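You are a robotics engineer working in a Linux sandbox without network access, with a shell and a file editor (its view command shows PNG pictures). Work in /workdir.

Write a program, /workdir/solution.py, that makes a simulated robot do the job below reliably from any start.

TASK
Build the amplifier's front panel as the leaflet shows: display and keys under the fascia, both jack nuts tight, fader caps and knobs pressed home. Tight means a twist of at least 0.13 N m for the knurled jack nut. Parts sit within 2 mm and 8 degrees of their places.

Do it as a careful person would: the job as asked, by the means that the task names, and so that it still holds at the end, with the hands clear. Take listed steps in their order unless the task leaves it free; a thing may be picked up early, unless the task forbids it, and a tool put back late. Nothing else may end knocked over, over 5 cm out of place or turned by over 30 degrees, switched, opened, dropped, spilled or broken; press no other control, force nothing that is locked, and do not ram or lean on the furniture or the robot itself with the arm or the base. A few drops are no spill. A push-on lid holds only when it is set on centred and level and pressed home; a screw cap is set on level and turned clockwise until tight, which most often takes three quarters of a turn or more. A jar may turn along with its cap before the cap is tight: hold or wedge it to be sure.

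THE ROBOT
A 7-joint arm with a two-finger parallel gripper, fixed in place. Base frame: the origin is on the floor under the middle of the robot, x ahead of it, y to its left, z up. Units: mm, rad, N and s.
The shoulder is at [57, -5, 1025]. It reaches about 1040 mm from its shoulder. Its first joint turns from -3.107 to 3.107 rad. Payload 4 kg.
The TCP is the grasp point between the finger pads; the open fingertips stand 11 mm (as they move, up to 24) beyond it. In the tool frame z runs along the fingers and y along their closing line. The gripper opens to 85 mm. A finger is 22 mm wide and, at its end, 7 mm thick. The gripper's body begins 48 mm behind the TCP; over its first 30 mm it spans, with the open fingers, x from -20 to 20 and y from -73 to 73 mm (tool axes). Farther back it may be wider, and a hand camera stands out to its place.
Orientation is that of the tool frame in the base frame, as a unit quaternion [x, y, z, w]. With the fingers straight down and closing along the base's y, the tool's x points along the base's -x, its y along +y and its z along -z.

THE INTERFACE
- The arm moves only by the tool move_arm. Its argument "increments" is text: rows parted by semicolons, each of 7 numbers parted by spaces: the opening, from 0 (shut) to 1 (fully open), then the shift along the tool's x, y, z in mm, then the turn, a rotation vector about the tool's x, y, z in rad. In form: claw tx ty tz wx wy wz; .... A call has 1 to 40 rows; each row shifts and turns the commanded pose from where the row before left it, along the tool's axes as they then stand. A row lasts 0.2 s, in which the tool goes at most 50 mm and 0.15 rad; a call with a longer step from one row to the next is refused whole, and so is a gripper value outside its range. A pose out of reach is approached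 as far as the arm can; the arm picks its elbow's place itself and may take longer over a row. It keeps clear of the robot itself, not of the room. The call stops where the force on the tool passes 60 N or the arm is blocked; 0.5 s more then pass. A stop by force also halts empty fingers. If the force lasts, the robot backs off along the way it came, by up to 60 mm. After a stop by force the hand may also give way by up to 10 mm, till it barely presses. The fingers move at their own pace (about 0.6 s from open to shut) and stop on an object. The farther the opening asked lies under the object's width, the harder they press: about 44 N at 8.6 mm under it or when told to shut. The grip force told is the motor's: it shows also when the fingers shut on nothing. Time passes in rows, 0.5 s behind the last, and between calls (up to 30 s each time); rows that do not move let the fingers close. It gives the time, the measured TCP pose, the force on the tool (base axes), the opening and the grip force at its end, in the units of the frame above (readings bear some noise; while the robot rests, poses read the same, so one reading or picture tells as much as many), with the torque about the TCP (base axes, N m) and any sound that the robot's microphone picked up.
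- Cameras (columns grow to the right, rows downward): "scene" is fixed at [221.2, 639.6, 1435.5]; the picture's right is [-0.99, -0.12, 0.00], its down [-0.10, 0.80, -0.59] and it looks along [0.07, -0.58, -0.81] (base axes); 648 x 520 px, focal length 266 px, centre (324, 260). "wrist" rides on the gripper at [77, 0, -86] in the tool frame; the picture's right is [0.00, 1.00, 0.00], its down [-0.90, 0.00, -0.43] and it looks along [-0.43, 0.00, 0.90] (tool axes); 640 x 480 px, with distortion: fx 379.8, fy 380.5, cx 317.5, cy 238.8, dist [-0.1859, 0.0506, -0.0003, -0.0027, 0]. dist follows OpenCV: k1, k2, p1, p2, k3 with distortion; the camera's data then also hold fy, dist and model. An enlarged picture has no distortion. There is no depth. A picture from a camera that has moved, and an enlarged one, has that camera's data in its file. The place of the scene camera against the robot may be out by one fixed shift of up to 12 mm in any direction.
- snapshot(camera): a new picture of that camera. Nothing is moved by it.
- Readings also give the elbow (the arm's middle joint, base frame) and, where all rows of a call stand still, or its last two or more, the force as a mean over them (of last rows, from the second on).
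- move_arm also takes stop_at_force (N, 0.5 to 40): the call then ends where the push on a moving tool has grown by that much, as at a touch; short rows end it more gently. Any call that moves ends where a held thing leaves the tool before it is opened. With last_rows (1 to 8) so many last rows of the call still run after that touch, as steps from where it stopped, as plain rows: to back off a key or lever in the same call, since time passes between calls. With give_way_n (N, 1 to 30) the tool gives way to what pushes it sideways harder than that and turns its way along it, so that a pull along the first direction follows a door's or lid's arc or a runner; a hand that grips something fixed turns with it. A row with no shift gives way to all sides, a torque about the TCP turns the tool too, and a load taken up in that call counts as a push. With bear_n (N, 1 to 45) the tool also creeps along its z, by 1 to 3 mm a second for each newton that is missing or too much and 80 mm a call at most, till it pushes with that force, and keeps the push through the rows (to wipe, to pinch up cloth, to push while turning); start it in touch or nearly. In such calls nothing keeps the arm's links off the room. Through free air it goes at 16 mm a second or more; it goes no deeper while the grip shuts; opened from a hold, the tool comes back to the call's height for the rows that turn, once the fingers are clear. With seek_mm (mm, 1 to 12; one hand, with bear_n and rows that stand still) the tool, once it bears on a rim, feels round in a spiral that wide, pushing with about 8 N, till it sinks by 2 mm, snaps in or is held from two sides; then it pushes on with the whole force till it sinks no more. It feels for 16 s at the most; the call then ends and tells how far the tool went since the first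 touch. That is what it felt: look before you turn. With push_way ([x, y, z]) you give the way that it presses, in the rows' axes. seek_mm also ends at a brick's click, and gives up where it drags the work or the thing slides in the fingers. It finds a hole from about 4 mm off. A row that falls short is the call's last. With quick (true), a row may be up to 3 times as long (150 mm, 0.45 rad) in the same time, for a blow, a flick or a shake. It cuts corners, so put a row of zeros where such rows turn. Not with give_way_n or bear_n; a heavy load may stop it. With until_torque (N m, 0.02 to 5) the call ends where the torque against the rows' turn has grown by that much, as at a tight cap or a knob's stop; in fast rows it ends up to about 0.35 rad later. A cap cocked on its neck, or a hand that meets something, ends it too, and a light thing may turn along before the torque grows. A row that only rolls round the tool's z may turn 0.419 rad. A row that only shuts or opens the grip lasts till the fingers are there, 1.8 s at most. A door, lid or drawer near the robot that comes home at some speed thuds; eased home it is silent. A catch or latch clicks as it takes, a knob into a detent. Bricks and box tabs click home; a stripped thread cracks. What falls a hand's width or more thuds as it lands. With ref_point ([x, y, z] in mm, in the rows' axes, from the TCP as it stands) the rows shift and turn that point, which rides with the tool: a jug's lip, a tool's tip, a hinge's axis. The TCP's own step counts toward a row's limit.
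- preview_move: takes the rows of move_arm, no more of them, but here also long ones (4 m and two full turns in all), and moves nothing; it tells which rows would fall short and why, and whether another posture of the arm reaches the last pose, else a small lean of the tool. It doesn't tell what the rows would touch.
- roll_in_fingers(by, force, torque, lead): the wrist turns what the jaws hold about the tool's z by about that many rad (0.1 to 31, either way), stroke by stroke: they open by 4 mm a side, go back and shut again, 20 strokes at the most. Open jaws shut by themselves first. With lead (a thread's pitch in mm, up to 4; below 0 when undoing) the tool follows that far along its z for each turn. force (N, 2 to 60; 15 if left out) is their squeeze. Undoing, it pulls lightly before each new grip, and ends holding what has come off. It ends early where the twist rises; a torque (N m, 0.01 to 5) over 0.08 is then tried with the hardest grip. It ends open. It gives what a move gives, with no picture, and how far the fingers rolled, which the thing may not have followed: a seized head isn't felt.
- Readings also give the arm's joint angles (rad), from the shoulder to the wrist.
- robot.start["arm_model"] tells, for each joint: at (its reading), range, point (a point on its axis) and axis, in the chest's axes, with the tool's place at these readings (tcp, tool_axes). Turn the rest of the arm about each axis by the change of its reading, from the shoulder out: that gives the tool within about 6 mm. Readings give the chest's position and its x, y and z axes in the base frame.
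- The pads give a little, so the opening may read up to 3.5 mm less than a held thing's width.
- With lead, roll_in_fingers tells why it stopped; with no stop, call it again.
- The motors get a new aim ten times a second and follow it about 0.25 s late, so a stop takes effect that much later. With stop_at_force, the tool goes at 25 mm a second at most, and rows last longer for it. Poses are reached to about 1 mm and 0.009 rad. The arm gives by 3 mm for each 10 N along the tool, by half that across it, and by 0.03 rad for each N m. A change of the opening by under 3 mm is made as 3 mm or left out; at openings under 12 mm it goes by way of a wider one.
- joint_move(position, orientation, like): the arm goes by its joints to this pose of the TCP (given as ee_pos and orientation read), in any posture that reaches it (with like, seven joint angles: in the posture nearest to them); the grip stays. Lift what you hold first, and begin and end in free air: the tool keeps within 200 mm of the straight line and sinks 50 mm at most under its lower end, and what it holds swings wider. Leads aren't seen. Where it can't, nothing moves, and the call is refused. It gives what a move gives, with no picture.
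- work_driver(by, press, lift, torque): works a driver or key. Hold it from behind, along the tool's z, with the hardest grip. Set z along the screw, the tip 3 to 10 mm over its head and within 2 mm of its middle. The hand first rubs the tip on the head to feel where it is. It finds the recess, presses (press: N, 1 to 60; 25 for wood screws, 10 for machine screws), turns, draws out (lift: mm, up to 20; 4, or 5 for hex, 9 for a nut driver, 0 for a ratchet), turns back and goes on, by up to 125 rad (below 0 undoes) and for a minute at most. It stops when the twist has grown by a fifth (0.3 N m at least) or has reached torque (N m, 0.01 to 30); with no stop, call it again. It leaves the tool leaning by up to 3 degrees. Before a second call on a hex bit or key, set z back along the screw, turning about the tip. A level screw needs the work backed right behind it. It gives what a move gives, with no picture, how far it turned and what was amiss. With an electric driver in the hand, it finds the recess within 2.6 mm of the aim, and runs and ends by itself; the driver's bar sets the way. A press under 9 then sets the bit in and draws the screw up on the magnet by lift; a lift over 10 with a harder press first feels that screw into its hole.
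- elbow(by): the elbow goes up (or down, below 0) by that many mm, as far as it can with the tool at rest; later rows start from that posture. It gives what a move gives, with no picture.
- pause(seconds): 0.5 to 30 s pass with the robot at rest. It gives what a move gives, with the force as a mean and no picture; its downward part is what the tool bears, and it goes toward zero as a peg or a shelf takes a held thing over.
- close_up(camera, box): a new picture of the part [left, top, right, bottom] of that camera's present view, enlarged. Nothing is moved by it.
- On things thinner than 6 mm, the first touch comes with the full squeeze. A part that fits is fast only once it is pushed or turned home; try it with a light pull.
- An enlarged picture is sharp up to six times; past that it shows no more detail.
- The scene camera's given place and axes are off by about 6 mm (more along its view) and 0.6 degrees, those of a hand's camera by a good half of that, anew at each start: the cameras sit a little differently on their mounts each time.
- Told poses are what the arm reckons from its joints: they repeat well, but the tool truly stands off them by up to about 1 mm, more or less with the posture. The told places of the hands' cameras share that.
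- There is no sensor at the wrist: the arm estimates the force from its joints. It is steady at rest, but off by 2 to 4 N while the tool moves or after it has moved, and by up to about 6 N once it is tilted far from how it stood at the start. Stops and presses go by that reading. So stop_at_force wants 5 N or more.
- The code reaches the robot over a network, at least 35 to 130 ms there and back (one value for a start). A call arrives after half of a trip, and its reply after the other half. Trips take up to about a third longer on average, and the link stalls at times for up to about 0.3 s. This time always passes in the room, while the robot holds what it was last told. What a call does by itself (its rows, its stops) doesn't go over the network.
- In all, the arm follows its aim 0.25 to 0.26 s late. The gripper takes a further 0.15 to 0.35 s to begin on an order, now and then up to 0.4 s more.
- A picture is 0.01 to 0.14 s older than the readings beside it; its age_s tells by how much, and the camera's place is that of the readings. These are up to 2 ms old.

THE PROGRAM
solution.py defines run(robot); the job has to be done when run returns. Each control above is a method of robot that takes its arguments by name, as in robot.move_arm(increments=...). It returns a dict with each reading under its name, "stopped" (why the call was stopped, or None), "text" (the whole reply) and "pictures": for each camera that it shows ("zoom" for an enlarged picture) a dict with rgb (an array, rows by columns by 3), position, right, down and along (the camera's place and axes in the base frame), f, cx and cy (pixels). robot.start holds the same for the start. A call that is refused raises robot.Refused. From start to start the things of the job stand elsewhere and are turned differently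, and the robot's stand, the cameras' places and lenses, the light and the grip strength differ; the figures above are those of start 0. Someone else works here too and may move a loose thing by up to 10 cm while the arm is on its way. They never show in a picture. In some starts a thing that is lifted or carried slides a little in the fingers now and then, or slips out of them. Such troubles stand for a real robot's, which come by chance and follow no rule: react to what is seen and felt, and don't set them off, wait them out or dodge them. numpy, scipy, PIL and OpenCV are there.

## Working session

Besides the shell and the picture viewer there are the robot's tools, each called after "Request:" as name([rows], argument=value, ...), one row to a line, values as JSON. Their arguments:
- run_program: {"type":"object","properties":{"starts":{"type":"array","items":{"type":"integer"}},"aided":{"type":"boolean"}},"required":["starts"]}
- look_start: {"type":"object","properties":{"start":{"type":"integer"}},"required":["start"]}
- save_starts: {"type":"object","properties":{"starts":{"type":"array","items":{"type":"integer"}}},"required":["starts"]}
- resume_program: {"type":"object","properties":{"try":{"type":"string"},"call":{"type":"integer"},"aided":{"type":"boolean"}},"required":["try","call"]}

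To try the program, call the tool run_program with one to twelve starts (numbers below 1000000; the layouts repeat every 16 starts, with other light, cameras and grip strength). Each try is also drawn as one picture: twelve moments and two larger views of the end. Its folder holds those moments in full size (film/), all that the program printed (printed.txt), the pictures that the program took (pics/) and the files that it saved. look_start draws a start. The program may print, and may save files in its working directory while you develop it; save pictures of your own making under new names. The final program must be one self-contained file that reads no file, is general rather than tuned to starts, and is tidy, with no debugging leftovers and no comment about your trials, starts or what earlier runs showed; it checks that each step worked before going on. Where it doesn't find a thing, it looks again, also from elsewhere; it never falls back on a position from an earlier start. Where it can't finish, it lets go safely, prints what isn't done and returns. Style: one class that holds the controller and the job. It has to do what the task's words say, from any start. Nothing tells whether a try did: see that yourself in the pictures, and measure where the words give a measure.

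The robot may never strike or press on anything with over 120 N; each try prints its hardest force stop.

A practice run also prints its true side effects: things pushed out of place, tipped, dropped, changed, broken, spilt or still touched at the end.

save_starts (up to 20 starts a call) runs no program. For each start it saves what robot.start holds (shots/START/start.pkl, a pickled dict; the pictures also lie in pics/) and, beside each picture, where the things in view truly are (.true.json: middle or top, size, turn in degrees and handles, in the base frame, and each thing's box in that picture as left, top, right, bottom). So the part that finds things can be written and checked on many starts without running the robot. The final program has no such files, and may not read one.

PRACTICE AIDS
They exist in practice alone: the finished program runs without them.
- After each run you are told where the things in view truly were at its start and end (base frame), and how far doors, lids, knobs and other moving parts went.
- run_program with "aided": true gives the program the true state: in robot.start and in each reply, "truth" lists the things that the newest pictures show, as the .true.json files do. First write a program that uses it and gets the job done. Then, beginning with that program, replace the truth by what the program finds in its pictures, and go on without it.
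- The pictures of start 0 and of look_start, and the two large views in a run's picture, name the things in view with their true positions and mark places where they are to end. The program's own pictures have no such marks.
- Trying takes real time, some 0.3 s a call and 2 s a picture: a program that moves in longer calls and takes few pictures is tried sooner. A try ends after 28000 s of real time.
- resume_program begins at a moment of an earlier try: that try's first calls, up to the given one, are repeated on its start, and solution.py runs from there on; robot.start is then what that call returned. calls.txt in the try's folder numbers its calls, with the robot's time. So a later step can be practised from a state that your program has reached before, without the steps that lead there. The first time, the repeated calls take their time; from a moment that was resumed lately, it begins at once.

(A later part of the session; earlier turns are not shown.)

```bash
cd /workdir && cat dev/p4_arm.py
```

```text
# ---------------------------------------------------------------- the arm

FULL_OPENING = 85.0
UPPER_ARM, FOREARM, HAND = 420.8, 314.4, 309.5
NEAR_REACH, FAR_REACH = 272.0, 716.0
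CLEAR_HEIGHT = 125.0
TAKE_GAP, RELEASE_GAP = 11, 5
NUT_OPENING, NUT_GRIP, NUT_TURNS, TIGHT_TWIST = 24, tip_reach(18) - 3.5, 6.6, 0.13
DOWN = rigid(np.diag([-1.0, 1.0, -1.0]))


def pointing_down(yaw, pitch=0.0):
    """The tool's axes when its camera looks toward yaw; pitch swings the fingers toward the camera."""
    return turn(z=yaw) @ DOWN @ turn(y=pitch)


def increments(poses, claws):
    rows = [(claw, *six_of(inverse(a) @ b)) for claw, a, b in zip(claws, poses, poses[1:])]
    return "; ".join(" ".join(f"{value:.5f}" for value in row) for row in rows)


class PanelBuilder:
    """Controls the robot and does the job."""

    def __init__(self, robot):
        self.robot = robot
        self.reading = robot.start
        self.aim = self.tool
        self.claw = min(1.0, robot.start["width"] / FULL_OPENING)
        joints = robot.start["arm_model"]["point"]
        self.shoulder = np.array([*joints[0][:2], joints[1][2]]) + robot.start["chest position"]
        self.lens = view_of(robot.start["pictures"]["wrist"])
        self.mounts = [inverse(self.tool) @ self.lens.told]
        self.mount_error = np.eye(4)
        self.panel = self.fascia = self.display = self.load = None
        self.covered = self.snapped = False
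        self.unloaded = np.zeros(3)
        self.loose, self.mounted = [], []

    # ------------------------------------------------------------ moving

    @property
    def tool(self):
        return rigid(Rotation.from_quat(self.reading["orientation"]).as_matrix(), self.reading["ee_pos"])

    def wrist_of(self, pose):
        return pose[:3, 3] - HAND * pose[:3, 2] - self.shoulder

    def roll_of(self, pose):
        """About the last joint's angle at a pose: 0 with the camera on the side away from the robot."""
        outward = unit(self.wrist_of(pose) * [1, 1, 0])
        sideways = np.cross(UP, outward)
        ahead = np.cross(pose[:3, 2], sideways)
        return math.atan2(pose[:3, 0] @ sideways, pose[:3, 0] @ ahead)

    def overreach(self, pose):
        """How far (mm) the wrist would lie too far out, or below 0 too close in."""
        distance = np.linalg.norm(self.wrist_of(pose))
        return distance - np.clip(distance, NEAR_REACH, FAR_REACH)

    def leaned_into_reach(self, pose, pivot):
        axis = unit(np.cross(pivot - self.shoulder, UP))
        swing = shift(*pivot) @ turn(*(axis * 0.01 * np.sign(self.overreach(pose)))) @ shift(*-pivot)
        for _ in range(70):
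            if self.overreach(pose) == 0:
                break
            pose = swing @ pose
        return pose

    def posture(self, pose):
        """About the joint angles at a pose, with the elbow straight over the line from shoulder to wrist."""
        x, y, z = wrist = self.wrist_of(pose)
        distance = np.linalg.norm(wrist)
        elbow = math.acos(min(1, (distance ** 2 - UPPER_ARM ** 2 - FOREARM ** 2) / (2 * UPPER_ARM * FOREARM)))
        upper = math.atan2(math.hypot(x, y), z) - math.asin(FOREARM * math.sin(elbow) / distance)
        hand = math.atan2(pose[:2, 2] @ unit(wrist[:2]), pose[2, 2]) % (2 * PI)
        return [math.atan2(y, x), upper, 0.0, elbow, 0.0, hand - upper - elbow, self.roll_of(pose)]

    def strain(self, pose):
        """How awkward a pose is for the arm; infinite beyond its limits."""
        if self.overreach(pose) or lean(pose @ DOWN) > 1.2:
            return np.inf
        _, _, _, elbow, _, bend, roll = self.posture(pose)
        if abs(bend) > 1.95 or abs(roll) > 2.94:
            return np.inf
        near_limits = np.maximum([0.6 - elbow, 2 * (abs(bend) - 1.75), 4 * (abs(roll) - 2.6)], 0)
        return lean(pose @ DOWN) + 0.04 * roll ** 2 + near_limits.sum()

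    def take_posture(self, pose):
        self.reading = self.robot.joint_move(position=pose[:3, 3].tolist(), like=self.posture(pose),
                                             orientation=Rotation.from_matrix(pose[:3, :3]).as_quat().tolist())
        self.aim = pose

    def yaw_between(self, start, end):
        """The turn about the upright from one pose to another, the way round that the last joint allows."""
        bearings = [math.atan2(*self.wrist_of(pose)[1::-1]) for pose in (start, end)]
        return self.roll_of(end) - self.roll_of(start) + wrap(bearings[1] - bearings[0])

    def path(self, start, end, stride=30.0, swing=0.12):
        """Poses on the line from start to end."""
        yaw = self.yaw_between(start, end)
        tilt = six_of(end @ inverse(turn(z=yaw) @ start))[3:]
        way = end[:3, 3] - start[:3, 3]
        count = max(1, math.ceil(max(np.linalg.norm(way) / stride, np.linalg.norm(tilt + yaw * UP) / swing)))
        return [rigid((turn(*tilt * t) @ turn(z=yaw * t) @ start)[:3, :3], start[:3, 3] + way * t)
                for t in np.arange(1, count + 1) / count]

    def follow(self, poses, claws=None, **options):
        """Run the arm's aim through the poses; true if nothing stopped it."""
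        claws = claws or [self.claw] * len(poses)
        self.claw = claws[-1]
        for first in range(0, len(poses), 40):
            rows = [self.aim] + poses[first:first + 40]
            self.reading = self.robot.move_arm(increments=increments(rows, claws[first:]), **options)
            for sound in re.findall(r"\b(snap|pop)\b", self.reading["text"]):
                self.snapped = sound == "snap"
            self.aim = self.tool if self.reading["stopped"] else rows[-1]
            if self.reading["stopped"]:
                return False
        return True

    def move(self, *stations, stride=30.0, swing=0.12, **options):
        """Move through free air, and take the arm's lag into the aim; true if the arm got there."""
        poses = [self.aim]
        for station in stations:
            poses += self.path(poses[-1], station, stride, swing)
        through = self.follow(poses[1:], **options)
        lag = six_of(inverse(self.aim) @ self.tool)
        astray = np.linalg.norm(lag[:3]) > 4 or np.linalg.norm(lag[3:]) > 0.04
        note("  astray", lag * S, self.reading["joint angles"]) if astray else None  #D
        self.aim = self.aim @ motion(lag * (1 if astray else 0.7))
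        return through and not astray

    def settle(self, pose, stride=10.0):
        """Move to a pose and correct what the arm misses it by."""
        for _ in range(4):
            self.move(pose, stride=stride)
            if np.linalg.norm((self.tool - pose)[:3, 3] * [1, 1, 0.4]) < 0.45:
                break

    def way_over(self, goal, height):
        """Stations from here to a goal, at least so high over the job board between them."""
        level = max(self.aim[2, 3], goal[2, 3], self.panel[2, 3] + height)
        stations = [shift(z=level - pose[2, 3]) @ pose for pose in (self.aim, goal)] + [goal]
        return [self.leaned_into_reach(pose, pose[:3, 3]) for pose in stations]

    def travel(self, goal):
        """Go to a pose over everything on the bench; where the arm's posture has drifted, take it anew."""
        arrived = self.move(*self.way_over(goal, CLEAR_HEIGHT))
        drift = np.subtract(self.reading["joint angles"], self.posture(self.tool))
        if not self.reading["stopped"] and (not arrived or np.abs(drift[:3]).max() > 0.6):
            note("  posture", drift)  #D
            self.move(self.way_over(goal, 190)[0])
            self.take_posture(self.way_over(goal, 190)[1])
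            self.move(*self.way_over(goal, 0))

    def set_opening(self, opening):
        self.claw = float(np.clip(opening / FULL_OPENING, 0, 1))
        self.follow([self.aim])

    # ------------------------------------------------------------ looking

    @property
    def mount(self):
        """The hand camera's pose on the tool, as the robot tells it."""
        return self.mounts[0] @ motion(np.mean([six_of(inverse(self.mounts[0]) @ m) for m in self.mounts], 0))

    def look(self, point=None, width=None, opening=0.0):
        """A picture of the hand camera: all of it, or so many mm round a point."""
        if point is None:
            picture = self.robot.snapshot(camera="wrist")["pictures"]["wrist"]
        else:
            seen = carry(inverse(self.tool @ self.mount @ self.mount_error), point)
            size = np.array(self.lens.rgb.shape[1::-1])
            half = size / 2 * min(1.0, self.lens.focal[0] * width / seen[2] / size[0])
            middle = np.clip(pixels(self.lens, seen), half, size - half)
            box = [int(value) for value in (*(middle - half), *(middle + half))]
            picture = self.robot.close_up(camera="wrist", box=box)["pictures"]["zoom"]
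        view = view_of(picture)
        self.mounts.append(inverse(self.tool) @ view.told)
        view.opening = max(opening, self.reading["width"])
        view.tool = view.told @ inverse(self.mount)
        view.camera = view.told @ self.mount_error
        view.hand = moved(finger_hulls(view.opening, 0.0 if opening else 2.0), view.tool)
        return view

    def viewpoint(self, target, distance, yaw=-PI / 2, pitch=0.0, roll=0.0, rise=0.18):
        """A tool pose that shows a point, so far above the picture's middle; yaw is in the panel frame."""
        pose = rigid(self.panel[:3, :3]) @ pointing_down(yaw, pitch) @ turn(x=roll)
        pose[:3, 3] = target - carry(pose @ self.mount, unit(np.array([0, -rise, 1])) * distance)
        return self.leaned_into_reach(pose, target)

    def find_panel(self):
        """Find the control board, first roughly and then by its edges."""
        views = [view_of(self.robot.start["pictures"]["scene"])]
        for x, distance in ((0, 400), (0, 460), (-120, 420), (120, 420), (0, 360)):
            self.panel = rough_panel(views)
            self.take_posture(self.viewpoint(carry(self.panel, (x, -60, 0)), distance, pitch=0.15))
            views.append(self.look())
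            found = board_in(views[-1], board_in(views[-1], self.panel, 54).pose, 12)
            note("panel", round(found.support, 2), six_of(inverse(self.panel) @ found.pose) * S)  #D
            if found.support > 0.62:
                self.panel = found.pose
                return
        raise RuntimeError("the control board was not found")

    def calibrate(self):
        """Measure how the hand camera truly sits, and the panel frame, from views of the control board."""
        views, boards = [], []
        for distance in (190, 230):
            for yaw, pitch, roll in ((-PI, 0, 0), (-PI / 2, 0, 0.35), (-PI / 2, -0.4, 0), (-PI / 2, 0.3, 0),
                                     (-PI / 2, 0, -0.35), (0, 0, 0), (-PI / 2, 0, 0)):
                self.move(self.viewpoint(carry(self.panel, (0, 0, 30)), distance, yaw, pitch, roll))
                view = self.look()
                board = board_in(view, self.panel, 18)
                note("cal %.2f" % board.support, end=" ")  #D
                if board.support > 0.68:
                    views.append(view)
                    boards.append(board)
            if len(views) >= 5:
                self.panel, self.mount_error = hand_eye(views, boards, self.panel)
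                note(six_of(self.panel) * [1, 1, 1, 1e3, 1e3, 57.3], six_of(self.mount_error) * S)  #D
                return
        raise RuntimeError("the control board could not be measured")
```

```bash
cd /workdir && sed -n 1,290p dev/p5_job.py
```

```text
    # ------------------------------------------------------------ finding the parts

    def covers(self):
        """The hulls of the big things on the bench."""
        hulls = moved(prism(oblong(0, 0, 340, 108), 0, 40).hulls + prism(oblong(-243, -218, 94, 40), 0, 11).hulls, self.panel)
        if self.fascia is not None:
            hulls += moved(prism(oblong(0, 0, 326, 94), 0, 8).hulls + FASCIA.hulls, self.fascia)
        return hulls + self.mounted_hulls(self.panel)

    def mounted_hulls(self, panel):
        return [hull for kind, seat in self.mounted for hull in moved(kind.shape.hulls, panel @ seat)]

    def take_stock(self, view, thorough=False):
        """Bring the list of loose parts up to date with a wide view."""
        plan = plan_of(view, self.panel, self.covers())
        seen = things_in(view, plan, thorough)
        self.loose = seen + [thing for thing in self.loose if not appearance(thing.kind, thing.pose, plan).whole
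                             and not any(overlap(thing, other) for other in seen)]
        return plan

    def survey(self, effort=0):
        """Look over the whole bench; each effort looks from elsewhere."""
        self.claw = 1.0
        views = []
        for x, y in ((0, -60), (260, -20), (260, -225), (0, -245), (-260, -225), (-260, -20)):
            self.travel(self.viewpoint(carry(self.panel, (x, y, 0)), 300 - 15 * effort,
                                       -PI / 2 + 0.25 * (0, 0, 1, -1)[effort], (0.15, 0.3)[effort % 2]))
            views.append(self.look())
            keep("survey", views[-1])  #D
        if not self.covered:
            found = fascia_in(views, rough_fascia(views, self.panel))
            note("fascia %.2f" % found.support, self.show(found.pose))  #D
            self.fascia = found.pose if found.support > 0.5 else None
        if not self.mounted:
            self.display = rough_display(views, self.panel)
        for view in views:
            self.take_stock(view, effort > 0)
        note("stock", self.stock())  #D

    def inspect(self, guess):
        """Look closely at a guessed part and at its neighbours; gives the parts that are truly there."""
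        point = middle_of(guess)
        self.claw = 1.0
        self.travel(self.viewpoint(point, 215, rise=0.0))
        view = self.look()
        keep("wide", view)  #D
        plan = self.take_stock(view)
        guesses = [guess] + [thing for thing in self.loose if np.linalg.norm(middle_of(thing) - point) < 50]
        things = []
        for index, guess in enumerate(guesses):
            if not any(overlap(guess, thing) for thing in things):
                self.loose = [thing for thing in self.loose if not overlap(guess, thing)]
                view = self.look(middle_of(guess), 75)
                thing = identify(guess, view, plan)
                keep("close", view, **(dict(kind=thing.kind.name, pose=thing.pose) if thing else {}))  #D
                if thing and not any(overlap(thing, other) for other in things):
                    things.append(thing)
        self.loose += things
        return things

    def find_small(self, kind, colour):
        """Inspect the likeliest places for a part, until it is found."""
        tried = []
        for _ in range(5):
            guesses = [thing for thing in self.loose if not any(overlap(thing, other) for other in tried)
                       and thing.colour == colour]
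            if not guesses:
                break
            tried.append(max(guesses, key=lambda thing: thing.merit + (thing.kind is kind)))
            for thing in self.inspect(tried[-1]):
                if thing.kind is kind and thing.colour == colour:
                    return thing
        return None

    def find_display(self):
        middle = carry(self.display, DISPLAY.middle * UP)
        self.claw = 1.0
        views = []
        stations = [self.viewpoint(middle, 230, pitch=pitch, roll=roll) for pitch, roll in ((-0.1, 0.35), (-0.1, -0.35), (0.65, 0))]
        for _ in range(3):
            for station in stations:
                self.travel(station)
                views.append(self.look(middle, 140))
            found = display_in(views, self.display)
            face = found.pose[:3, 2] @ self.panel[:3, :3]
            if found.support < 0.3 or face[2] < -0.5 or lettering(found.pose, views) is not None:
                break
            stations = [min((self.viewpoint(middle, 230, math.atan2(-face[1], -face[0]) + aside, -0.2)
                             for aside in span(0.6, 0.3)), key=self.strain)]
        note("display %.2f" % found.support, self.show(found.pose))  #D
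        for view in views: keep("display", view, kind="display", pose=found.pose, guess=self.display)  #D
        if found.support < 0.45:
            return None
        thing = Record(kind=DISPLAY, colour="black", pose=found.pose)
        self.loose = [other for other in self.loose if not overlap(thing, other)]
        return thing

    def find(self, kind, colour):
        for effort in range(4):
            if effort:
                self.survey(effort)
            thing = self.find_display() if kind is DISPLAY else self.find_small(kind, colour)
            if thing:
                return thing
        raise RuntimeError(f"no {colour} {kind.name} was found")

    def panel_in(self, view, blockers=()):
        """The panel frame as a view shows it; measured there, the errors of arm and camera cancel."""
        found = fit(COVERED_BOARD if self.covered else BOARD, self.panel, [view], (1.5, 1.5, 1, 0.003, 0.003, 0.003),
                    (3, 2, 1.5, 1, 0.7), self.mounted_hulls(self.panel) + list(blockers))
        note("  panel %.2f" % found.support, found.count, six_of(inverse(self.panel) @ found.pose) * S)  #D
        keep("panel", view, **{"covered" if self.covered else "board": found.pose})  #D
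        return found.pose if found.support > 0.5 else self.panel

    # ------------------------------------------------------------ taking and setting down

    def room(self, apart=None, fascia=True):
        bodies = [(thing.kind.shape, thing.pose) for thing in self.loose if apart is None or not overlap(thing, apart)]
        bodies += [(kind.shape, self.panel @ seat) for kind, seat in self.mounted]
        return height_map(self.panel, bodies + ([(FASCIA, self.fascia)] if fascia and self.fascia is not None else []))

    def awkwardness(self, room, tool, openings):
        """The cost of a pose of the hand; infinite if it is out of reach or touches something."""
        strain = self.strain(tool) if abs(tool[2, 1]) < 0.4 else np.inf
        return strain if strain == np.inf else strain + 2 * abs(tool[2, 1]) + crowding(room, tool, openings)

    def cheapest(self, room, poses, grasp, gap):
        """The least cost of a grasp at any of a thing's poses, and that pose."""
        costs = [self.awkwardness(room, pose @ grasp.tool, (grasp.width, grasp.width + gap)) for pose in poses]
        return min(costs), poses[int(np.argmin(costs))]

    def plan(self, room, starts, goals, grasps):
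        """The best grasp that takes a thing from one of the starts to one of the goals, if any."""
        grasps = list(grasps)
        fingers = np.array([grasp.tool[:3, 2] for grasp in grasps]).reshape(-1, 3)
        first, last = [np.arccos((-fingers @ np.array(poses)[:, 2, :3].T).max(1).clip(-1, 1)) for poses in (starts, goals)]
        bounds = first + 2 * last + [grasp.cost for grasp in grasps]
        best = Record(cost=np.inf)
        for index in np.argsort(bounds):
            if bounds[index] > min(best.cost, 5):
                break
            grasp = grasps[index]
            taking, start = self.cheapest(room, starts, grasp, TAKE_GAP)
            if taking < np.inf:
                leaving, goal = self.cheapest(room, goals, grasp, RELEASE_GAP)
                if grasp.cost + taking + 2 * leaving < best.cost:
                    best = Record(cost=grasp.cost + taking + 2 * leaving, grasp=grasp, start=start, goal=goal)
        return best if best.cost < np.inf else None

    @property
    def holding(self):
        return self.load is not None and self.reading["width"] > 0.6 * self.load.width

    def grip(self, tool, grasp):
        """Go down to a pose and shut the fingers; true if they hold something of the right width."""
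        self.settle(shift(z=22) @ tool)
        if not self.move(tool, stride=4, stop_at_force=10):
            return False
        self.set_opening(0)
        drift = six_of(inverse(tool) @ self.tool) * [1, 0, 1, 0, 1, 0]
        note("  grip", self.reading["width"], drift * S, self.reading["force"])  #D
        if abs(self.reading["width"] - grasp.width) > 2.5:
            self.set_opening(grasp.width + TAKE_GAP)
            return False
        self.load = Record(kind=None, width=grasp.width, held=inverse(grasp.tool @ motion(drift)))
        return True

    def take(self, thing, plan):
        """Take a part, if it still lies where it was seen."""
        grasp = plan.grasp
        self.claw = min(1.0, (grasp.width + TAKE_GAP) / FULL_OPENING)
        self.travel(shift(z=32) @ plan.start @ grasp.tool)
        view = self.look(middle_of(thing), 2 * max(thing.kind.size) + 20)
        found = refit(thing, view, 1.0)
        change = found.pose @ inverse(thing.pose)
        note("  take %.2f" % found.support, carry(change, middle_of(thing)) - middle_of(thing))  #D
        keep("take", view, kind=thing.kind.name, pose=found.pose)  #D
        if found.support < 0.4 or not self.grip(change @ plan.start @ grasp.tool, grasp):
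            return False
        self.loose = [other for other in self.loose if not overlap(thing, other)]
        self.load.kind, self.load.colour = thing.kind, thing.colour
        self.move(shift(z=25) @ self.aim, stride=12)
        return self.holding

    def bring(self, goal):
        """Carry the held part to a pose and see how it sits in the hand; true if it is still there."""
        kind = self.load.kind
        tool = goal @ inverse(self.load.held)
        if np.linalg.norm((tool - self.aim)[:2, 3]) < 10:
            self.move(tool)
        else:
            self.travel(tool)
        if self.holding:
            middle = carry(self.tool @ self.load.held, kind.middle * UP)
            held = held_in(self.look(middle, max(kind.size) + 38, self.reading["width"]), kind, self.load.held)
            self.load.held = self.load.held if held is None else held
        return self.holding

    def push(self, line, limit, floor):
        """Lower the tool toward a pose, giving way sideways, until a snap, a force or a height over the pose."""
        trace = []  #D
        while True:
            force = np.array(self.reading["force"]) - self.unloaded
            miss = (line - self.tool)[:3, 3]
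            trace.append("%.1f,%.1f,%.1f F%.0f,%.0f,%.0f" % (*-miss @ self.panel[:3, :3], *force @ self.panel[:3, :3]) + "!" * self.snapped)  #D
            if self.snapped or force[2] > limit or -miss[2] < floor or (line - self.aim)[2, 3] > limit + 10:
                break
            if force[2] < 5:
                step = shift(*0.6 * miss[:2], -2)
            else:
                step = shift(*(force - force.clip(-2, 2))[:2] / 3, -min(4, 1.5 + (limit - force[2]) / 2))
            if not self.follow(self.path(self.aim, step @ self.aim, 2)):
                break
        note("  push", " | ".join(trace))  #D
        return (self.tool - line)[2, 3]

    def ease(self):
        """Take the push off what the hand rests on."""
        self.follow(self.path(self.aim, self.tool, 8))

    def release(self):
        self.ease()
        self.set_opening(self.reading["width"] + RELEASE_GAP)
        self.load = None
        self.move(shift(z=32) @ self.aim, stride=10)

    def hover(self, pose):
        """Come to rest at a pose, ready to push from there."""
        self.settle(pose)
        self.unloaded = np.array(self.reading["force"])
        self.snapped = False

    def set_down(self, goal):
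        """Put the held part on the bench, at a pose."""
        load = self.load
        if self.bring(shift(z=25) @ goal):
            self.hover(shift(z=3) @ goal @ inverse(load.held))
            self.push(goal @ inverse(load.held), 4, -1.5)
            self.release()
            self.remember(load.kind, load.colour, goal)

    def remember(self, kind, colour, pose):
        if kind is DISPLAY:
            self.display = shift(*carry(pose, kind.middle * UP) - kind.middle * UP) @ turn(z=heading(pose))
        else:
            self.loose.append(Record(kind=kind, colour=colour, pose=pose, merit=1.0))

    def bench_poses(self, room, kind, rest):
        """Poses in which a part may be put down on the job board."""
        ways = [resting(kind, rest)]
        if rest[0] % PI:
            ways = [way for way in alike(kind, ways[0]) if abs(way[2, 0] * way[2, 1]) < 0.01]
        return [self.panel @ shift(*spot) @ turn(z=yaw) @ way for spot in free_spots(room, max(22, kind.size[0] / 2))
                for yaw in np.arange(0, 2 * PI, PI / 6) for way in ways]

    def stopovers(self, room, thing, goals, grasps):
        """Ever wider choices of where to lay a part down: ready for a goal, on its side, or as it lies."""
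        kind = thing.kind
        fitting = [grasp for grasp in grasps if self.cheapest(room, goals, grasp, RELEASE_GAP)[0] < 1.5]
        upright = [(0.68, 0, 0), (-0.68, 0, 0)] if kind is DISPLAY else [UPRIGHT]
        onward = [[self.plan(room, [pose], goals, fitting) for pose in self.bench_poses(room, kind, rest)] for rest in upright]
        for limit in (2.5, 3.5, 6):
            yield [[plan.start for plan in plans if plan and plan.cost < limit] for plans in onward]
        yield [self.bench_poses(room, kind, rest) for rest in kind.rests if rest != ON_HEAD]
        yield [self.bench_poses(room, kind, ON_HEAD)]

    def turn_over(self, thing, goals):
        """Lay a part down again, nearer to the way in which it goes on."""
        room, starts = self.room(thing), alike(thing.kind, thing.pose)
        grasps = list(grasps_of(thing.kind))
        taking = [grasp for grasp in grasps if self.cheapest(room, starts, grasp, TAKE_GAP)[0] < np.inf]
        for choices in self.stopovers(room, thing, goals, grasps):
            plans = [self.plan(room, starts, poses, taking) for poses in choices if poses]
            if any(plans):
                plan = min(filter(None, plans), key=lambda plan: plan.cost)
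                self.tell(plan)  #D
                if self.take(thing, plan):
                    self.set_down(plan.goal)
                return
        raise RuntimeError(f"the {thing.kind.name} lies where the hand cannot take it")

    def put_away(self):
        """Put whatever the hand still holds on the bench."""
        if self.holding and self.load.kind:
            room, load = self.room(), self.load
            goals = [goal for rest in [UPRIGHT] + load.kind.rests for goal in self.bench_poses(room, load.kind, rest)]
            self.set_down(min(goals, key=lambda goal: self.awkwardness(
                room, goal @ inverse(load.held), (load.width, load.width + RELEASE_GAP))))
        self.load = None
```

```bash
cd /workdir && sed -n 290,560p dev/p5_job.py; cat dev/xh.py dev/xa.py
```

```text
        self.load = None

    # ------------------------------------------------------------ putting the parts on

    def insert(self, goal):
        """Lower the held part on to its peg, feeling round for it; gives the tool's pose with the part home."""
        kind = self.load.kind
        top = kind.peg - kind.seat
        ring = [(1.2 * math.cos(angle), 1.2 * math.sin(angle)) for angle in np.arange(6) * PI / 3]
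        for offsets in ([(0, 0)], [(0, 0)] + ring, np.multiply(ring, 1.9)):
            if not self.bring(shift(z=top + 16) @ goal):
                return None
            tool = goal @ inverse(self.load.held)
            view = self.look(carry(goal, top * UP), 220, self.reading["width"])
            panel = self.panel_in(view, moved(kind.shape.hulls, view.tool @ self.load.held))
            for offset in offsets:
                line = shift(*offset) @ panel @ inverse(self.panel) @ tool
                self.hover(shift(z=top + 2.5) @ line)
                if not self.holding:
                    return None
                sunk = top - self.push(line, 20 if kind is DISPLAY else 9, top - 3.5)
                rubs = self.reading["force"][2] - self.unloaded[2] > 4
                if sunk > (1.4 if kind is NUT else 2.2) and (rubs or kind is not DISPLAY):
                    return line
                self.ease()
        return None

    def press_home(self, kind, seat):
        """Press on a part with the shut fingertips; true once it is home."""
        top = self.panel @ seat @ shift(z=kind.size[2])
        room = self.room()
        poses = [self.leaned_into_reach(top @ pointing_down(yaw) @ shift(z=-tip_reach(0)), top[:3, 3])
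                 for yaw in np.arange(0, 2 * PI, PI / 4)]
        line = min(poses, key=lambda pose: self.awkwardness(room, shift(z=3) @ pose, (0,)))
        self.set_opening(0)
        self.travel(shift(z=16) @ line)
        self.hover(shift(z=9) @ line)
        height = self.push(line, 50, -2)
        self.ease()
        self.move(shift(z=30) @ self.aim)
        return self.snapped or abs(height) < 0.7

    def height_over(self, kind, seat):
        """How high over its seat a part is seen, or None if it is not at its place."""
        self.claw = 1.0
        point = carry(self.panel @ seat, kind.middle * UP)
        self.travel(self.viewpoint(point, 190, pitch=-0.15, rise=0.0))
        view = self.look(point, 130)
        pose = self.panel_in(view, moved(kind.shape.hulls, self.panel @ seat)) @ seat
        rough = search(kind.shape, [pose], np.outer(np.arange(-1, 7, 0.4), UP), [view], 0.5).pose
        found = fit(kind.shape, rough, [view], (0.3, 0.3, 1, 0.01, 0.01, 0.02), (1, 0.7, 0.5), self.mounted_hulls(self.panel))
        note("  check %.2f" % found.support, six_of(inverse(pose) @ found.pose) * S)  #D
        keep("check", view, kind=kind.name, pose=found.pose)  #D
        return (found.pose - pose)[2, 3] if found.support > 0.3 else None

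    def put_on(self, kind, colour, seat):
        """Fetch a part and set it on its peg; gives the tool's pose with the part home."""
        short = shift(z=3.5 if kind is DISPLAY else 0)
        goals = alike(kind, self.panel @ seat @ short)
        for _ in range(8):
            thing = self.find(kind, colour)
            plan = self.plan(self.room(thing), alike(kind, thing.pose), goals, grasps_of(kind))
            self.tell(plan)  #D
            if plan is None:
                self.turn_over(thing, goals)
            elif self.take(thing, plan):
                line = self.insert(plan.goal @ inverse(short))
                if line is not None:
                    return line
            self.put_away()
        raise RuntimeError(f"the {kind.name} would not go on")

    def install(self, kind, colour, place):
        """Put on a part that snaps home."""
        seat, height = shift(*place, kind.seat), None
        for _ in range(6):
            if height is None:
                line = self.put_on(kind, colour, seat)
                if self.load.width < 40:
                    self.push(line, 18 if kind is VOLUME else 30, -1.5)
                self.release()
            home = self.snapped if height is None else self.press_home(kind, seat)
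            height = self.height_over(kind, seat)
            if home and height is not None and height < 2.5:
                self.mounted.append((kind, seat))
                return
        raise RuntimeError(f"the {kind.name} did not snap home")

    # ------------------------------------------------------------ the nuts

    def stroke_over(self, axis):
        """The longest clockwise swing round a nut that arm and room allow: its first pose and its angle."""
        room, best = self.room(), Record(merit=0.0)
        for pitch in span(0.3, 0.03):
            poses = [shift(*axis, self.panel[2, 3] + NUT.seat + 7) @ pointing_down(yaw, pitch) @ shift(z=-NUT_GRIP)
                     for yaw in np.arange(2 * PI, -PI, -0.12)]
            costs = np.array([self.awkwardness(room, pose, (18, 18 + RELEASE_GAP)) for pose in poses])
            for count in range(6, 21):
                for first in range(len(poses) - count):
                    merit = count / (1 + costs[first:first + count].mean() + 4 * abs(pitch))
                    if merit > best.merit:
                        best = Record(merit=merit, first=poses[first], angle=0.12 * (count - 1))
        if not best.merit:
            raise RuntimeError("the hand has no room to turn the nut")
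        note("  stroke %.2f" % best.angle, "lean %.2f" % lean(best.first @ DOWN), "roll %.2f" % self.roll_of(best.first))  #D
        return best.first, best.angle

    def turn_nut(self, first, angle, press=0.0):
        """Open, swing back to the first pose, grip the nut and turn it; gives the twist felt at the end."""
        def swing(pose, by):
            step = 0.33 if lean(first @ DOWN) + lean(pose @ DOWN) < 1e-6 else 0.14
            return spun(pose, np.linspace(0, by, 1 + math.ceil(abs(by) / step)), NUT_GRIP * UP)

        back = swing(self.aim, six_of(first @ inverse(self.aim))[5]) + [first]
        forth = [first] + swing(shift(z=-press) @ first, -angle)
        self.follow(back + forth, [NUT_OPENING / FULL_OPENING] * len(back) + [0.0] * len(forth))
        note("  turn %.2f" % angle, "w", self.reading["width"], self.reading["finger_force"], self.reading["force"], self.reading["clock"], "twist %.2f" % self.reading["torque"][2])  #D
        return self.reading["torque"][2]

    def tighten(self, axis, height):
        """Screw down the nut that stands so high on a jack; true once it bears the twist asked for."""
        first, angle = self.stroke_over(axis)
        self.set_opening(18 + TAKE_GAP)
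        self.travel(shift(z=22) @ first)
        self.set_opening(NUT_OPENING)
        self.settle(shift(z=14) @ first)
        running, tight = [], False
        if self.move(shift(z=height) @ first, stride=4, stop_at_force=10):
            for turns in np.arange(0, height + 1.6, angle / (2 * PI)):
                running.append(self.turn_nut(shift(z=max(0.0, height - 1.2 - turns)) @ first, angle, 1.5 * (turns < 1.3)))
                if self.reading["width"] < 14:
                    break
            else:
                self.spy()  #D
                tries = [self.turn_nut(first, min(angle, 0.98) - 0.065 * k) for k in range(8)]
                self.spy()  #D
                note("  tight %.2f" % (np.mean(tries) - np.median(running)), "base %.2f sd %.2f" % (np.median(running), np.std(running[:-4])))  #D
                tight = np.mean(tries) - np.median(running) > 0.05
        self.set_opening(NUT_OPENING)
        self.move(shift(z=35) @ self.aim, stride=10)
        return tight

    def install_nut(self, place):
        seat, height = shift(*place, NUT.seat), None
        for _ in range(4):
            if height is None:
                self.put_on(NUT, "brass", seat)
                axis, height = carry(self.tool @ self.load.held, 4 * UP)[:2], 5.2
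                self.release()
            tight = self.tighten(axis, max(height, 1.0))
            height = self.height_over(NUT, seat)
            if tight and height is not None and height < 1:
                self.mounted.append((NUT, seat))
                return
        raise RuntimeError("the nut did not come tight")

    # ------------------------------------------------------------ the fascia

    def fascia_near(self, pose, view, slack):
        found = fit(FASCIA, pose, [view], slack, (5, 4, 3, 2, 1.5, 1, 0.7), frame=view.tool)
        note("  fascia %.2f" % found.support, found.count, six_of(inverse(pose) @ found.pose) * S)  #D
        keep("fascia", view, fascia=found.pose)  #D
        return found.pose if found.support > 0.55 else None

    def carry_fascia(self, *poses):
        """Move the held fascia through poses and see how it sits in the hand; true if it is still there."""
        self.move(*[pose @ inverse(self.load.held) for pose in poses], stride=15, swing=0.08)
        if self.holding:
            view = self.look(opening=self.reading["width"])
            pose = self.fascia_near(view.tool @ self.load.held, view, (3, 1, 3, 0.02, 0.04, 0.02))
            self.load.held = self.load.held if pose is None else inverse(view.tool) @ pose
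        return self.holding

    def lay_fascia(self):
        """One try at taking the fascia by a handle and lowering it over the controls."""
        plan = self.plan(self.room(fascia=False), [self.fascia], [self.panel @ FASCIA_SEAT], fascia_grasps())
        self.tell(plan)  #D
        if plan is None:
            raise RuntimeError("the fascia lies where the hand cannot take it")
        tool = plan.grasp.tool
        self.claw = (8 + 2 * TAKE_GAP) / FULL_OPENING
        self.travel(shift(z=45) @ plan.goal @ tool)
        seat = self.panel_in(self.look()) @ FASCIA_SEAT
        self.travel(shift(z=50) @ self.fascia @ tool)
        start = self.fascia_near(self.fascia, self.look(), (2, 2, 1, 0.003, 0.003, 0.005))
        if start is None or not self.grip(start @ tool, plan.grasp):
            return
        level = seat[2, 3] + 45
        lifted = shift(z=level - start[2, 3]) @ start
        yaw = self.yaw_between(lifted @ tool, seat @ tool)
        turned = [shift(*lifted[:3, 3]) @ turn(z=heading(lifted) + yaw * share) for share in np.linspace(0, 1, 13)]
        if not (self.carry_fascia(lifted) and self.carry_fascia(*turned, shift(z=45) @ seat)):
            return
        for _ in range(4):
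            if not self.carry_fascia(shift(z=27) @ seat):
                return
            line = seat @ inverse(self.load.held)
            self.hover(shift(z=23) @ line)
            if self.push(line, 7, -2) < 2:
                break
            self.ease()
        self.release()

    def fascia_seated(self):
        self.claw = 1.0
        views = []
        for x, pitch in ((-90, -0.15), (90, 0.45)):
            self.travel(self.viewpoint(carry(self.panel, (x, 0, RAIL_TOP)), 190, pitch=pitch))
            views.append(self.look())
        seat = self.panel @ FASCIA_SEAT
        found = fit(FASCIA, seat, views, (2, 2, 4, 0.05, 0.03, 0.01), (5, 4, 3, 2, 1.5, 1, 0.7), self.mounted_hulls(self.panel))
        note("  seated %.2f" % found.support, six_of(inverse(seat) @ found.pose) * S)  #D
        for view in views: keep("seated", view, fascia=found.pose)  #D
        corners = np.c_[oblong(0, 0, 320, 88), np.zeros(4)]
        return found.support > 0.6 and np.abs(carry(found.pose, corners) - carry(seat, corners)).max() < 2.5

    def install_fascia(self):
        for effort in range(4):
            if effort:
                self.survey(effort)
            if self.fascia is not None:
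                self.lay_fascia()
                self.load = None
                if self.fascia_seated():
                    self.fascia, self.covered = self.panel @ FASCIA_SEAT, True
                    return
        raise RuntimeError("the fascia would not go on")

    # ------------------------------------------------------------ the job

    def steps(self):
        """The steps of the leaflet, in order."""
        step = functools.partial
        return ([("display", step(self.install, DISPLAY, "black", DISPLAY_PLACE))]
                + [(f"{colour} key", step(self.install, KEY, colour, place)) for colour, place in KEY_PLACES.items()]
                + [("fascia", self.install_fascia)]
                + [(f"nut {n}", step(self.install_nut, place)) for n, place in enumerate(JACK_PLACES, 1)]
                + [(f"fader cap {n}", step(self.install, FADER, "black", place)) for n, place in enumerate(FADER_PLACES, 1)]
                + [(f"{colour} tone knob", step(self.install, TONE, colour, place)) for colour, place in TONE_PLACES.items()]
                + [("volume knob", step(self.install, VOLUME, "silver", VOLUME_PLACE))])

    def withdraw(self):
        if self.panel is not None:
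            self.put_away()
            self.travel(self.viewpoint(carry(self.panel, (0, -20, 0)), 330))

    def build(self):
        left = self.steps()
        try:
            if self.panel is None:  #D
                self.prepare()  #D
            left = left[self.skip:]  #D
            #F self.find_panel()
            #F self.calibrate()
            #F self.survey()
            while left:
                self.checkpoint(left)  #D
                left[0][1]()
                del left[0]
        except (RuntimeError, self.robot.Refused) as trouble:
            print(f"Stopped: {trouble}. Not done: {', '.join(name for name, _ in left)}.")
        else:
            print("The front panel is built.")
        self.withdraw()


import pickle,base64,zlib,time
np.set_printoptions(precision=2, suppress=True, linewidth=200)
S=np.array([1,1,1,1e3,1e3,1e3])
KINDS={k.name:k for k in SMALL_KINDS+(DISPLAY,)}
LOG=[]; CALLS=[0]; PICS=[0]
def note(*a,**k):
    with open('notes.txt','a') as f: print(*a,file=f,**k)
def keep(tag,view,**k):
    d={a:b for a,b in vars(view).items() if a not in('rgb','cache')}
    with open('log.pkl','ab') as f: pickle.dump(dict(tag=tag,view=d,**k),f)
    LOG.append(0)
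class Counted:
    def __init__(s,robot): s.r=robot; s.start=robot.start; s.Refused=robot.Refused; s.truth=None
    def __getattr__(s,name):
        def call(**k):
            CALLS[0]+=1; r=getattr(s.r,name)(**k)
            odd=[l for l in r['text'].split('\n') if l.startswith('heard') and l!='heard: snap']
            if r['stopped'] and 'until_torque' not in k or odd: note('  ** call',CALLS[0],name,r['stopped'],*odd,'w',r.get('width'),r.get('ee_pos'))
            if 'joint angles' in r:
                with open('joints.txt','a') as f: print(CALLS[0],r['clock'],'%.0f'%time.time(),*r['joint angles'],*r['ee_pos'],r['width'],*r['force'],file=f)
            if r.get('truth') and r.get('pictures'):
                s.truth=r['truth']
                with open('truth.pkl','ab') as f: pickle.dump((CALLS[0],r['truth']),f)
            return r
        return call
class Dev(PanelBuilder):
    skip=0; last=99
    def look(self,*a,**k):
        v=PanelBuilder.look(self,*a,**k); v.call=CALLS[0]; PICS[0]+=1; v.n=PICS[0]; open('npics','w').write(str(v.n)); return v
    def show(self,pose): return six_of(inverse(self.panel)@pose)*[1,1,1,57.3,57.3,57.3]
    def stock(self): return ' '.join('%s-%s%s(%.0f,%.0f)%.2f'%(t.colour[:3],t.kind.name[:3],'~'*(lean(t.pose)>.3),*carry(inverse(self.panel),middle_of(t))[:2],t.merit) for t in self.loose)
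    def tell(self,p):
        if p is None: return note('  no plan')
        T=[q@p.grasp.tool for q in (p.start,p.goal)]; g=p.grasp.tool
        note("  plan %.2f"%p.cost,p.grasp.width,"lean %.2f %.2f"%tuple(lean(t@DOWN) for t in T),"roll %.2f %.2f"%tuple(self.roll_of(t) for t in T),"tip",carry(g,tip_reach(p.grasp.width)*UP),'to',self.show(p.goal)[:3])
    def spy(self):
        self.look(self.tool[:3,3],80)
        if self.robot.truth:
            t=min((t for t in self.robot.truth if 'nut' in t['name']),key=lambda t:np.linalg.norm(t['centre']-self.tool[:3,3]),default=None)
            note('  spy',t and (t['yaw'],t['centre'][2]))
    def prepare(self): self.find_panel(); self.calibrate(); self.survey()
    def checkpoint(self,left):
        n=len(self.steps())-len(left)
        if n>self.last: raise RuntimeError('END')
        note('==',n,left[0][0],'call',CALLS[0],'log',len(LOG),'t',self.reading['clock'],'cpu %.0f'%time.process_time())
        d={k:v for k,v in vars(self).items() if k not in('robot','reading','lens','loose','mounted','mounts')}
        d.update(skip=n,calls=CALLS[0],mounts=[self.mount]*30,lens={**vars(self.lens),'rgb':None,'cache':{}},loose=[{**vars(t),'kind':t.kind.name} for t in self.loose],mounted=[(k.name,p) for k,p in self.mounted])
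        pickle.dump(d,open('state%d.pkl'%n,'wb'))
def revive(d):
    b=Dev.__new__(Dev); vars(b).update(d); CALLS[0]=d['calls']
    b.lens=Record(**d['lens']); b.lens.rgb=np.zeros((480,640,3),np.float32)
    b.loose=[Record(**{**t,'kind':KINDS[t['kind']]}) for t in d['loose']]; b.mounted=[(KINDS[k],p) for k,p in d['mounted']]
    return b
def resumed(robot,state):
    b=revive(pickle.loads(zlib.decompress(base64.b64decode(state)))); b.robot=Counted(robot); b.reading=robot.start
    return b
def run(robot):
    Dev(Counted(robot)).build()
```

```bash
cd /workdir && cat dev/p3_vision.py
```

```text
# ---------------------------------------------------------------- pictures

def view_of(picture):
    """A picture with its lens and the pose of its camera, as the robot tells it."""
    axes = np.array([picture["right"], picture["down"], picture["along"]], float).T
    told = rigid(Rotation.from_matrix(axes).as_matrix(), picture["position"])
    return Record(rgb=np.asarray(picture["rgb"], np.float32), told=told, camera=told, hand=[],
                  focal=np.array([picture["f"], picture.get("fy") or picture["f"]], float),
                  centre=np.array([picture["cx"], picture["cy"]], float),
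                  dist=picture.get("dist"), cache={})


def pixels(view, seen):
    """Where points, given in the camera's frame, fall in the picture."""
    depth = np.maximum(seen[..., 2], 1.0)
    x, y = np.clip(seen[..., 0] / depth, -2, 2), np.clip(seen[..., 1] / depth, -2, 2)
    if view.dist is not None:
        k1, k2, p1, p2, k3 = (float(k) for k in view.dist)
        r2 = x * x + y * y
        gain = 1 + r2 * (k1 + r2 * (k2 + r2 * k3))
        x, y = (x * gain + 2 * p1 * x * y + p2 * (r2 + 2 * x * x),
                y * gain + 2 * p2 * x * y + p1 * (r2 + 2 * y * y))
    return np.stack([x * view.focal[0] + view.centre[0], y * view.focal[1] + view.centre[1]], -1)


def project(view, points):
    return pixels(view, carry(inverse(view.camera), points))


def inside(view, spots, margin=0.0):
    height, width = view.rgb.shape[:2]
    x, y = spots[..., 0], spots[..., 1]
    return (x >= margin) & (x <= width - 1 - margin) & (y >= margin) & (y <= height - 1 - margin)


def blurred(view, sigma):
    """The picture, smoothed, with more contrast in its dark parts."""
    sigma = round(max(sigma, 0.7) * 4) / 4
    if sigma not in view.cache:
        view.cache[sigma] = cv2.GaussianBlur(22 * np.sqrt(view.rgb + 8), (0, 0), sigma)
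    return view.cache[sigma]


def sample(image, spots):
    spots = spots.astype(np.float32)
    return cv2.remap(image, spots[..., 0], spots[..., 1], cv2.INTER_LINEAR, None, cv2.BORDER_REPLICATE)


def colours_at(view, points):
    """The colours at an array (rows by columns) of points, and where the view holds them."""
    spots = project(view, points)
    clear = inside(view, spots, 1)
    if view.hand:
        clear[clear] = ~hidden(points[clear], view.camera[:3, 3], view.hand)
    return sample(view.rgb, spots), clear


def plan_grid(frame, xs, ys, z):
    x, y = np.meshgrid(xs, ys)
    return carry(frame, np.stack([x, y, np.full(x.shape, z)], -1))


# ---------------------------------------------------------------- fitting edge models

def visible_edges(shape, pose, view, blockers=()):
    hulls = shape.hulls + moved(view.hand + list(blockers), inverse(pose))
    edges = seen_from(carry(inverse(pose), view.camera[:3, 3]), shape.edges, hulls)
    return edges[inside(view, project(view, carry(pose, edges[:, :3])), 4)]


def match_edges(edges, pose, view, reach):
    """Search across each edge, by reach mm either way, for the picture's own edge."""
    if not len(edges):
        return None
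    seen = inverse(view.camera) @ pose
    points = carry(seen, edges[:, :3])
    spots = pixels(view, points)
    along = unit(pixels(view, carry(seen, edges[:, :3] + 0.3 * edges[:, 3:6])) - spots)
    across = np.c_[-along[:, 1], along[:, 0]]
    scale = view.focal[0] / points[:, 2]
    span = np.maximum(reach * scale, 1.6)
    image = blurred(view, np.median(span) / 5)
    steps = np.linspace(-1.25, 1.25, 21)
    line = spots[:, None] + (span[:, None] * steps)[..., None] * across[:, None]
    sideways = (along * np.maximum(0.8 * scale, 1)[:, None])[:, None]
    profile = sum(sample(image, line + k * sideways) for k in (-1, -0.5, 0, 0.5, 1)) / 5
    slope = profile[:, 2:] - profile[:, :-2]
    slope -= np.median(slope, 1, keepdims=True) * (span > 3)[:, None, None]
    sign = edges[:, 13:14]
    strength = np.where(sign == 0, np.linalg.norm(slope, axis=2), slope.sum(2) * sign / 1.7)
    left, middle, right = strength[:, :-2], strength[:, 1:-1], strength[:, 2:]
    merit = middle * ((middle >= left) & (middle >= right)) * np.exp(-0.6 * steps[2:-2] ** 2)
    best = (np.arange(len(edges)), merit.argmax(1))
    bend = np.minimum(left[best] - 2 * middle[best] + right[best], -1e-6)
    offset = (steps[2:-2][best[1]] + 0.0625 * (left[best] - right[best]) / bend) * span
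    contrast = np.maximum(merit[best], 0) * 10 * math.hypot(max(np.median(span) / 5, 0.7), 1) / span
    weight = contrast / (contrast + 30)
    return Record(points=edges[:, :3], target=spots + offset[:, None] * across, across=across,
                  scale=scale, weight=weight)


def fit(shape, pose, views, slack, reaches, blockers=(), frame=None):
    """Refine a pose so that the shape's edges lie on those in the views.

    slack is the expected error of the pose along and about the axes of the frame (its own, if none);
    of several cameras, each may stand a little off too. Gives the pose and the share of the shape's
    edges that the views bear out.
    """
    frame = pose if frame is None else frame
    wobble = 0.4 * (len(views) > 1)

    def poses_of(x):
        body = frame @ motion(x[:6] * slack) @ inverse(frame) @ pose
        return [shift(*view.camera[:3, :2] @ off * wobble) @ body for view, off in zip(views, x[6:].reshape(-1, 2))] + [body]

    def misses(x):
        return np.concatenate([((project(view, carry(body, m.points)) - m.target) * m.across).sum(1) / m.scale
                               for view, body, m in zip(views, poses_of(x), matches) if m])

    x = np.zeros(6 + 2 * len(views))
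    for reach in reaches:
        matches = [match_edges(visible_edges(shape, body, view, blockers), body, view, reach)
                   for view, body in zip(views, poses_of(x))]
        trust = np.concatenate([m.weight if m else [] for m in matches])
        if len(trust) < 12:
            return Record(pose=pose, support=0.0, count=0)
        miss = misses(x)
        slopes = np.stack([(misses(x + 1e-3 * e) - miss) / 1e-3 for e in np.eye(len(x))], 1)
        step = np.zeros(len(x))
        for spread in (0.8, 0.5, 0.35, 0.25, 0.25):
            weight = trust / (1 + ((miss + slopes @ step) / (spread * reach)) ** 2) ** 2 / (0.3 + 0.4 * reach) ** 2
            normal = slopes.T @ (slopes * weight[:, None]) + np.eye(len(x))
            step = -np.linalg.solve(normal, slopes.T @ (weight * miss) + x)
        x = x + step
    agree = (trust > 0.22) & (np.abs(misses(x)) < 0.5 * reaches[-1])
    return Record(pose=poses_of(x)[-1], support=float(agree.mean()), count=int(agree.sum()))


def edge_maps(view, radius):
    """For each of 12 directions, how sharp an edge of that direction lies within radius pixels."""
    key = ("edges", round(radius))
    if "edges" not in view.cache:
        gx, gy = [cv2.Sobel(blurred(view, 1.0), cv2.CV_32F, *order) / 8 for order in ((1, 0), (0, 1))]
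        cosine, sine = (gx * gx - gy * gy).sum(2), 2 * (gx * gy).sum(2)
        power = np.hypot(cosine, sine) + 1e-3
        view.cache["edges"] = [np.rint(255 * np.maximum(cosine * math.cos(angle) + sine * math.sin(angle), 0) ** 2
                                       / (power * (power + 30))).astype(np.uint8) for angle in np.arange(12) * PI / 6]
    if key not in view.cache:
        size = (2 * (key[1] // 2) + 1,) * 2
        reach = np.ones((2 * key[1] + 1,) * 2, np.uint8)
        view.cache[key] = np.array([np.pad(cv2.blur(cv2.dilate(m, reach), size), 1) for m in view.cache["edges"]])
    return view.cache[key]


def edge_scores(shape, pose, shifts, view, play, most):
    """How well the shape's edges lie on edges of the view, for each small shift of a pose."""
    seen = inverse(view.camera) @ pose
    edges = visible_edges(shape, pose, view)
    edges = edges[::1 + len(edges) // most]
    points = carry(seen, edges[:, :3])
    probes = [np.zeros(3), *view.camera[:3, :3], edges[:, 3:6] @ seen[:3, :3].T]
    spots, *others = pixels(view, np.array([points + probe for probe in probes]))
    slopes = np.array(others) - spots
    column, row = [np.clip(spots[:, k] + 1.5 + shifts @ slopes[:3, :, k], 0, limit + 1).astype(np.int32)
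                   for k, limit in enumerate(view.rgb.shape[1::-1])]
    direction = np.rint(np.arctan2(slopes[3, :, 0], -slopes[3, :, 1]) * 12 / PI).astype(int) % 12
    maps = edge_maps(view, max(1.0, play * view.focal[0] / max(seen[2, 3], 60)))
    return maps[direction, row, column].sum(1) / 255 / (len(edges) + 4)


def search(shape, poses, shifts, views, play, most=160):
    """The best of the poses, each tried with all the shifts; edges may miss by play mm."""
    scores = np.array([np.mean([edge_scores(shape, pose, shifts, view, play, most) for view in views], 0)
                       for pose in poses])
    best, offset = np.unravel_index(scores.argmax(), scores.shape)
    return Record(pose=shift(*shifts[offset]) @ poses[best], score=float(scores.max()))


def grid(limit, step, heights=(0,)):
    """Shifts in a level square, at some heights."""
    return np.array(list(itertools.product(span(limit, step), span(limit, step), heights)), float)


def spun(pose, turns, centre=(0, 0, 0)):
    """The pose turned by each of the angles about an upright line through a point of its own."""
    pivot = shift(*carry(pose, centre))
    return [pivot @ turn(z=angle) @ inverse(pivot) @ pose for angle in turns]


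def span(limit, step):
    return np.arange(-round(limit / step), round(limit / step) + 1) * step


# ---------------------------------------------------------------- finding things

def best_match(evidence, xs, ys, pattern, limit, angles):
    """The level pose at which pattern(x, y), which ends within limit, best fits a map of evidence."""
    cell = xs[1] - xs[0]
    x, y = np.meshgrid(span(limit, cell), span(limit, cell))
    best = Record(score=-np.inf)
    for angle in angles:
        weights = pattern(x * math.cos(angle) + y * math.sin(angle), y * math.cos(angle) - x * math.sin(angle))
        scores = cv2.filter2D(evidence.astype(np.float32), -1, weights / np.abs(weights).sum(),
                              borderType=cv2.BORDER_CONSTANT)
        _, top, _, (column, row) = cv2.minMaxLoc(scores)
        if top > best.score:
            best = Record(score=top, pose=shift(xs[column], ys[row]) @ turn(z=angle))
    return best


def blueness(rgb):
    return np.clip((rgb[..., 2] - rgb[..., 0]) / (rgb.sum(-1) + 40) / 0.12 + 0.3, -1, 1)


def rough_panel(views):
    """The rough panel frame: a brown circuit board on a big blue board, on wood."""
    def pattern(x, y):
        weights = np.where((abs(x) < 385) & (abs(y + 95) < 215), -2.0, 0.0)
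        weights[(abs(x) < 360) & (abs(y + 95) < 170)] = 1
        weights[(abs(x) < 170) & (y > -175) & (y < 55)] = 0
        weights[(abs(x) < 150) & (abs(y) < 42)] = -4
        return weights

    xs = span(1020, 6.0)
    points = plan_grid(np.eye(4), xs, xs, BENCH_HEIGHT + 8)
    evidence = 0
    for view in views:
        rgb, clear = colours_at(view, points)
        evidence = evidence + blueness(rgb) * clear * (carry(inverse(view.camera), points)[..., 2] > 100)
    return shift(z=BENCH_HEIGHT) @ best_match(evidence, xs, xs, pattern, 490, np.radians(range(0, 360, 2))).pose


def board_in(view, guess, limit):
    """The control board in one view, within limit of a guess."""
    wide = limit > 20
    step = 3 if wide else 1.5
    rough = search(BOARD, spun(guess, span(0.06, 0.015) if wide else [0]),
                   grid(limit, step, span(20, 10) if wide else [0]), [view], 0.6 * step, 300)
    return fit(BOARD, rough.pose, [view], (5, 5, 8, 0.008, 0.008, 0.02), (4, 3, 2, 1.5, 1))


def hand_eye(views, boards, panel):
    """The level panel frame and the error of the camera's mount that best explain the boards seen."""
    corners = np.array(list(itertools.product((-120, 120), (-40, 40), (20, 55))), float)
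    slack = np.array([3, 3, 3, 0.008, 0.008, 0.008])

    def unpack(x):
        return shift(*panel[:3, 3] + x[:3]) @ turn(z=heading(panel) + x[3] / 200), motion(x[4:] * slack)

    def misses(x):
        frame, error = unpack(x)
        return np.concatenate([x[4:]] + [
            (pixels(view, carry(inverse(view.told @ error) @ frame, corners))
             - project(view, carry(board.pose, corners))).ravel() for view, board in zip(views, boards)])

    return unpack(least_squares(misses, np.zeros(10), loss="soft_l1").x)
```

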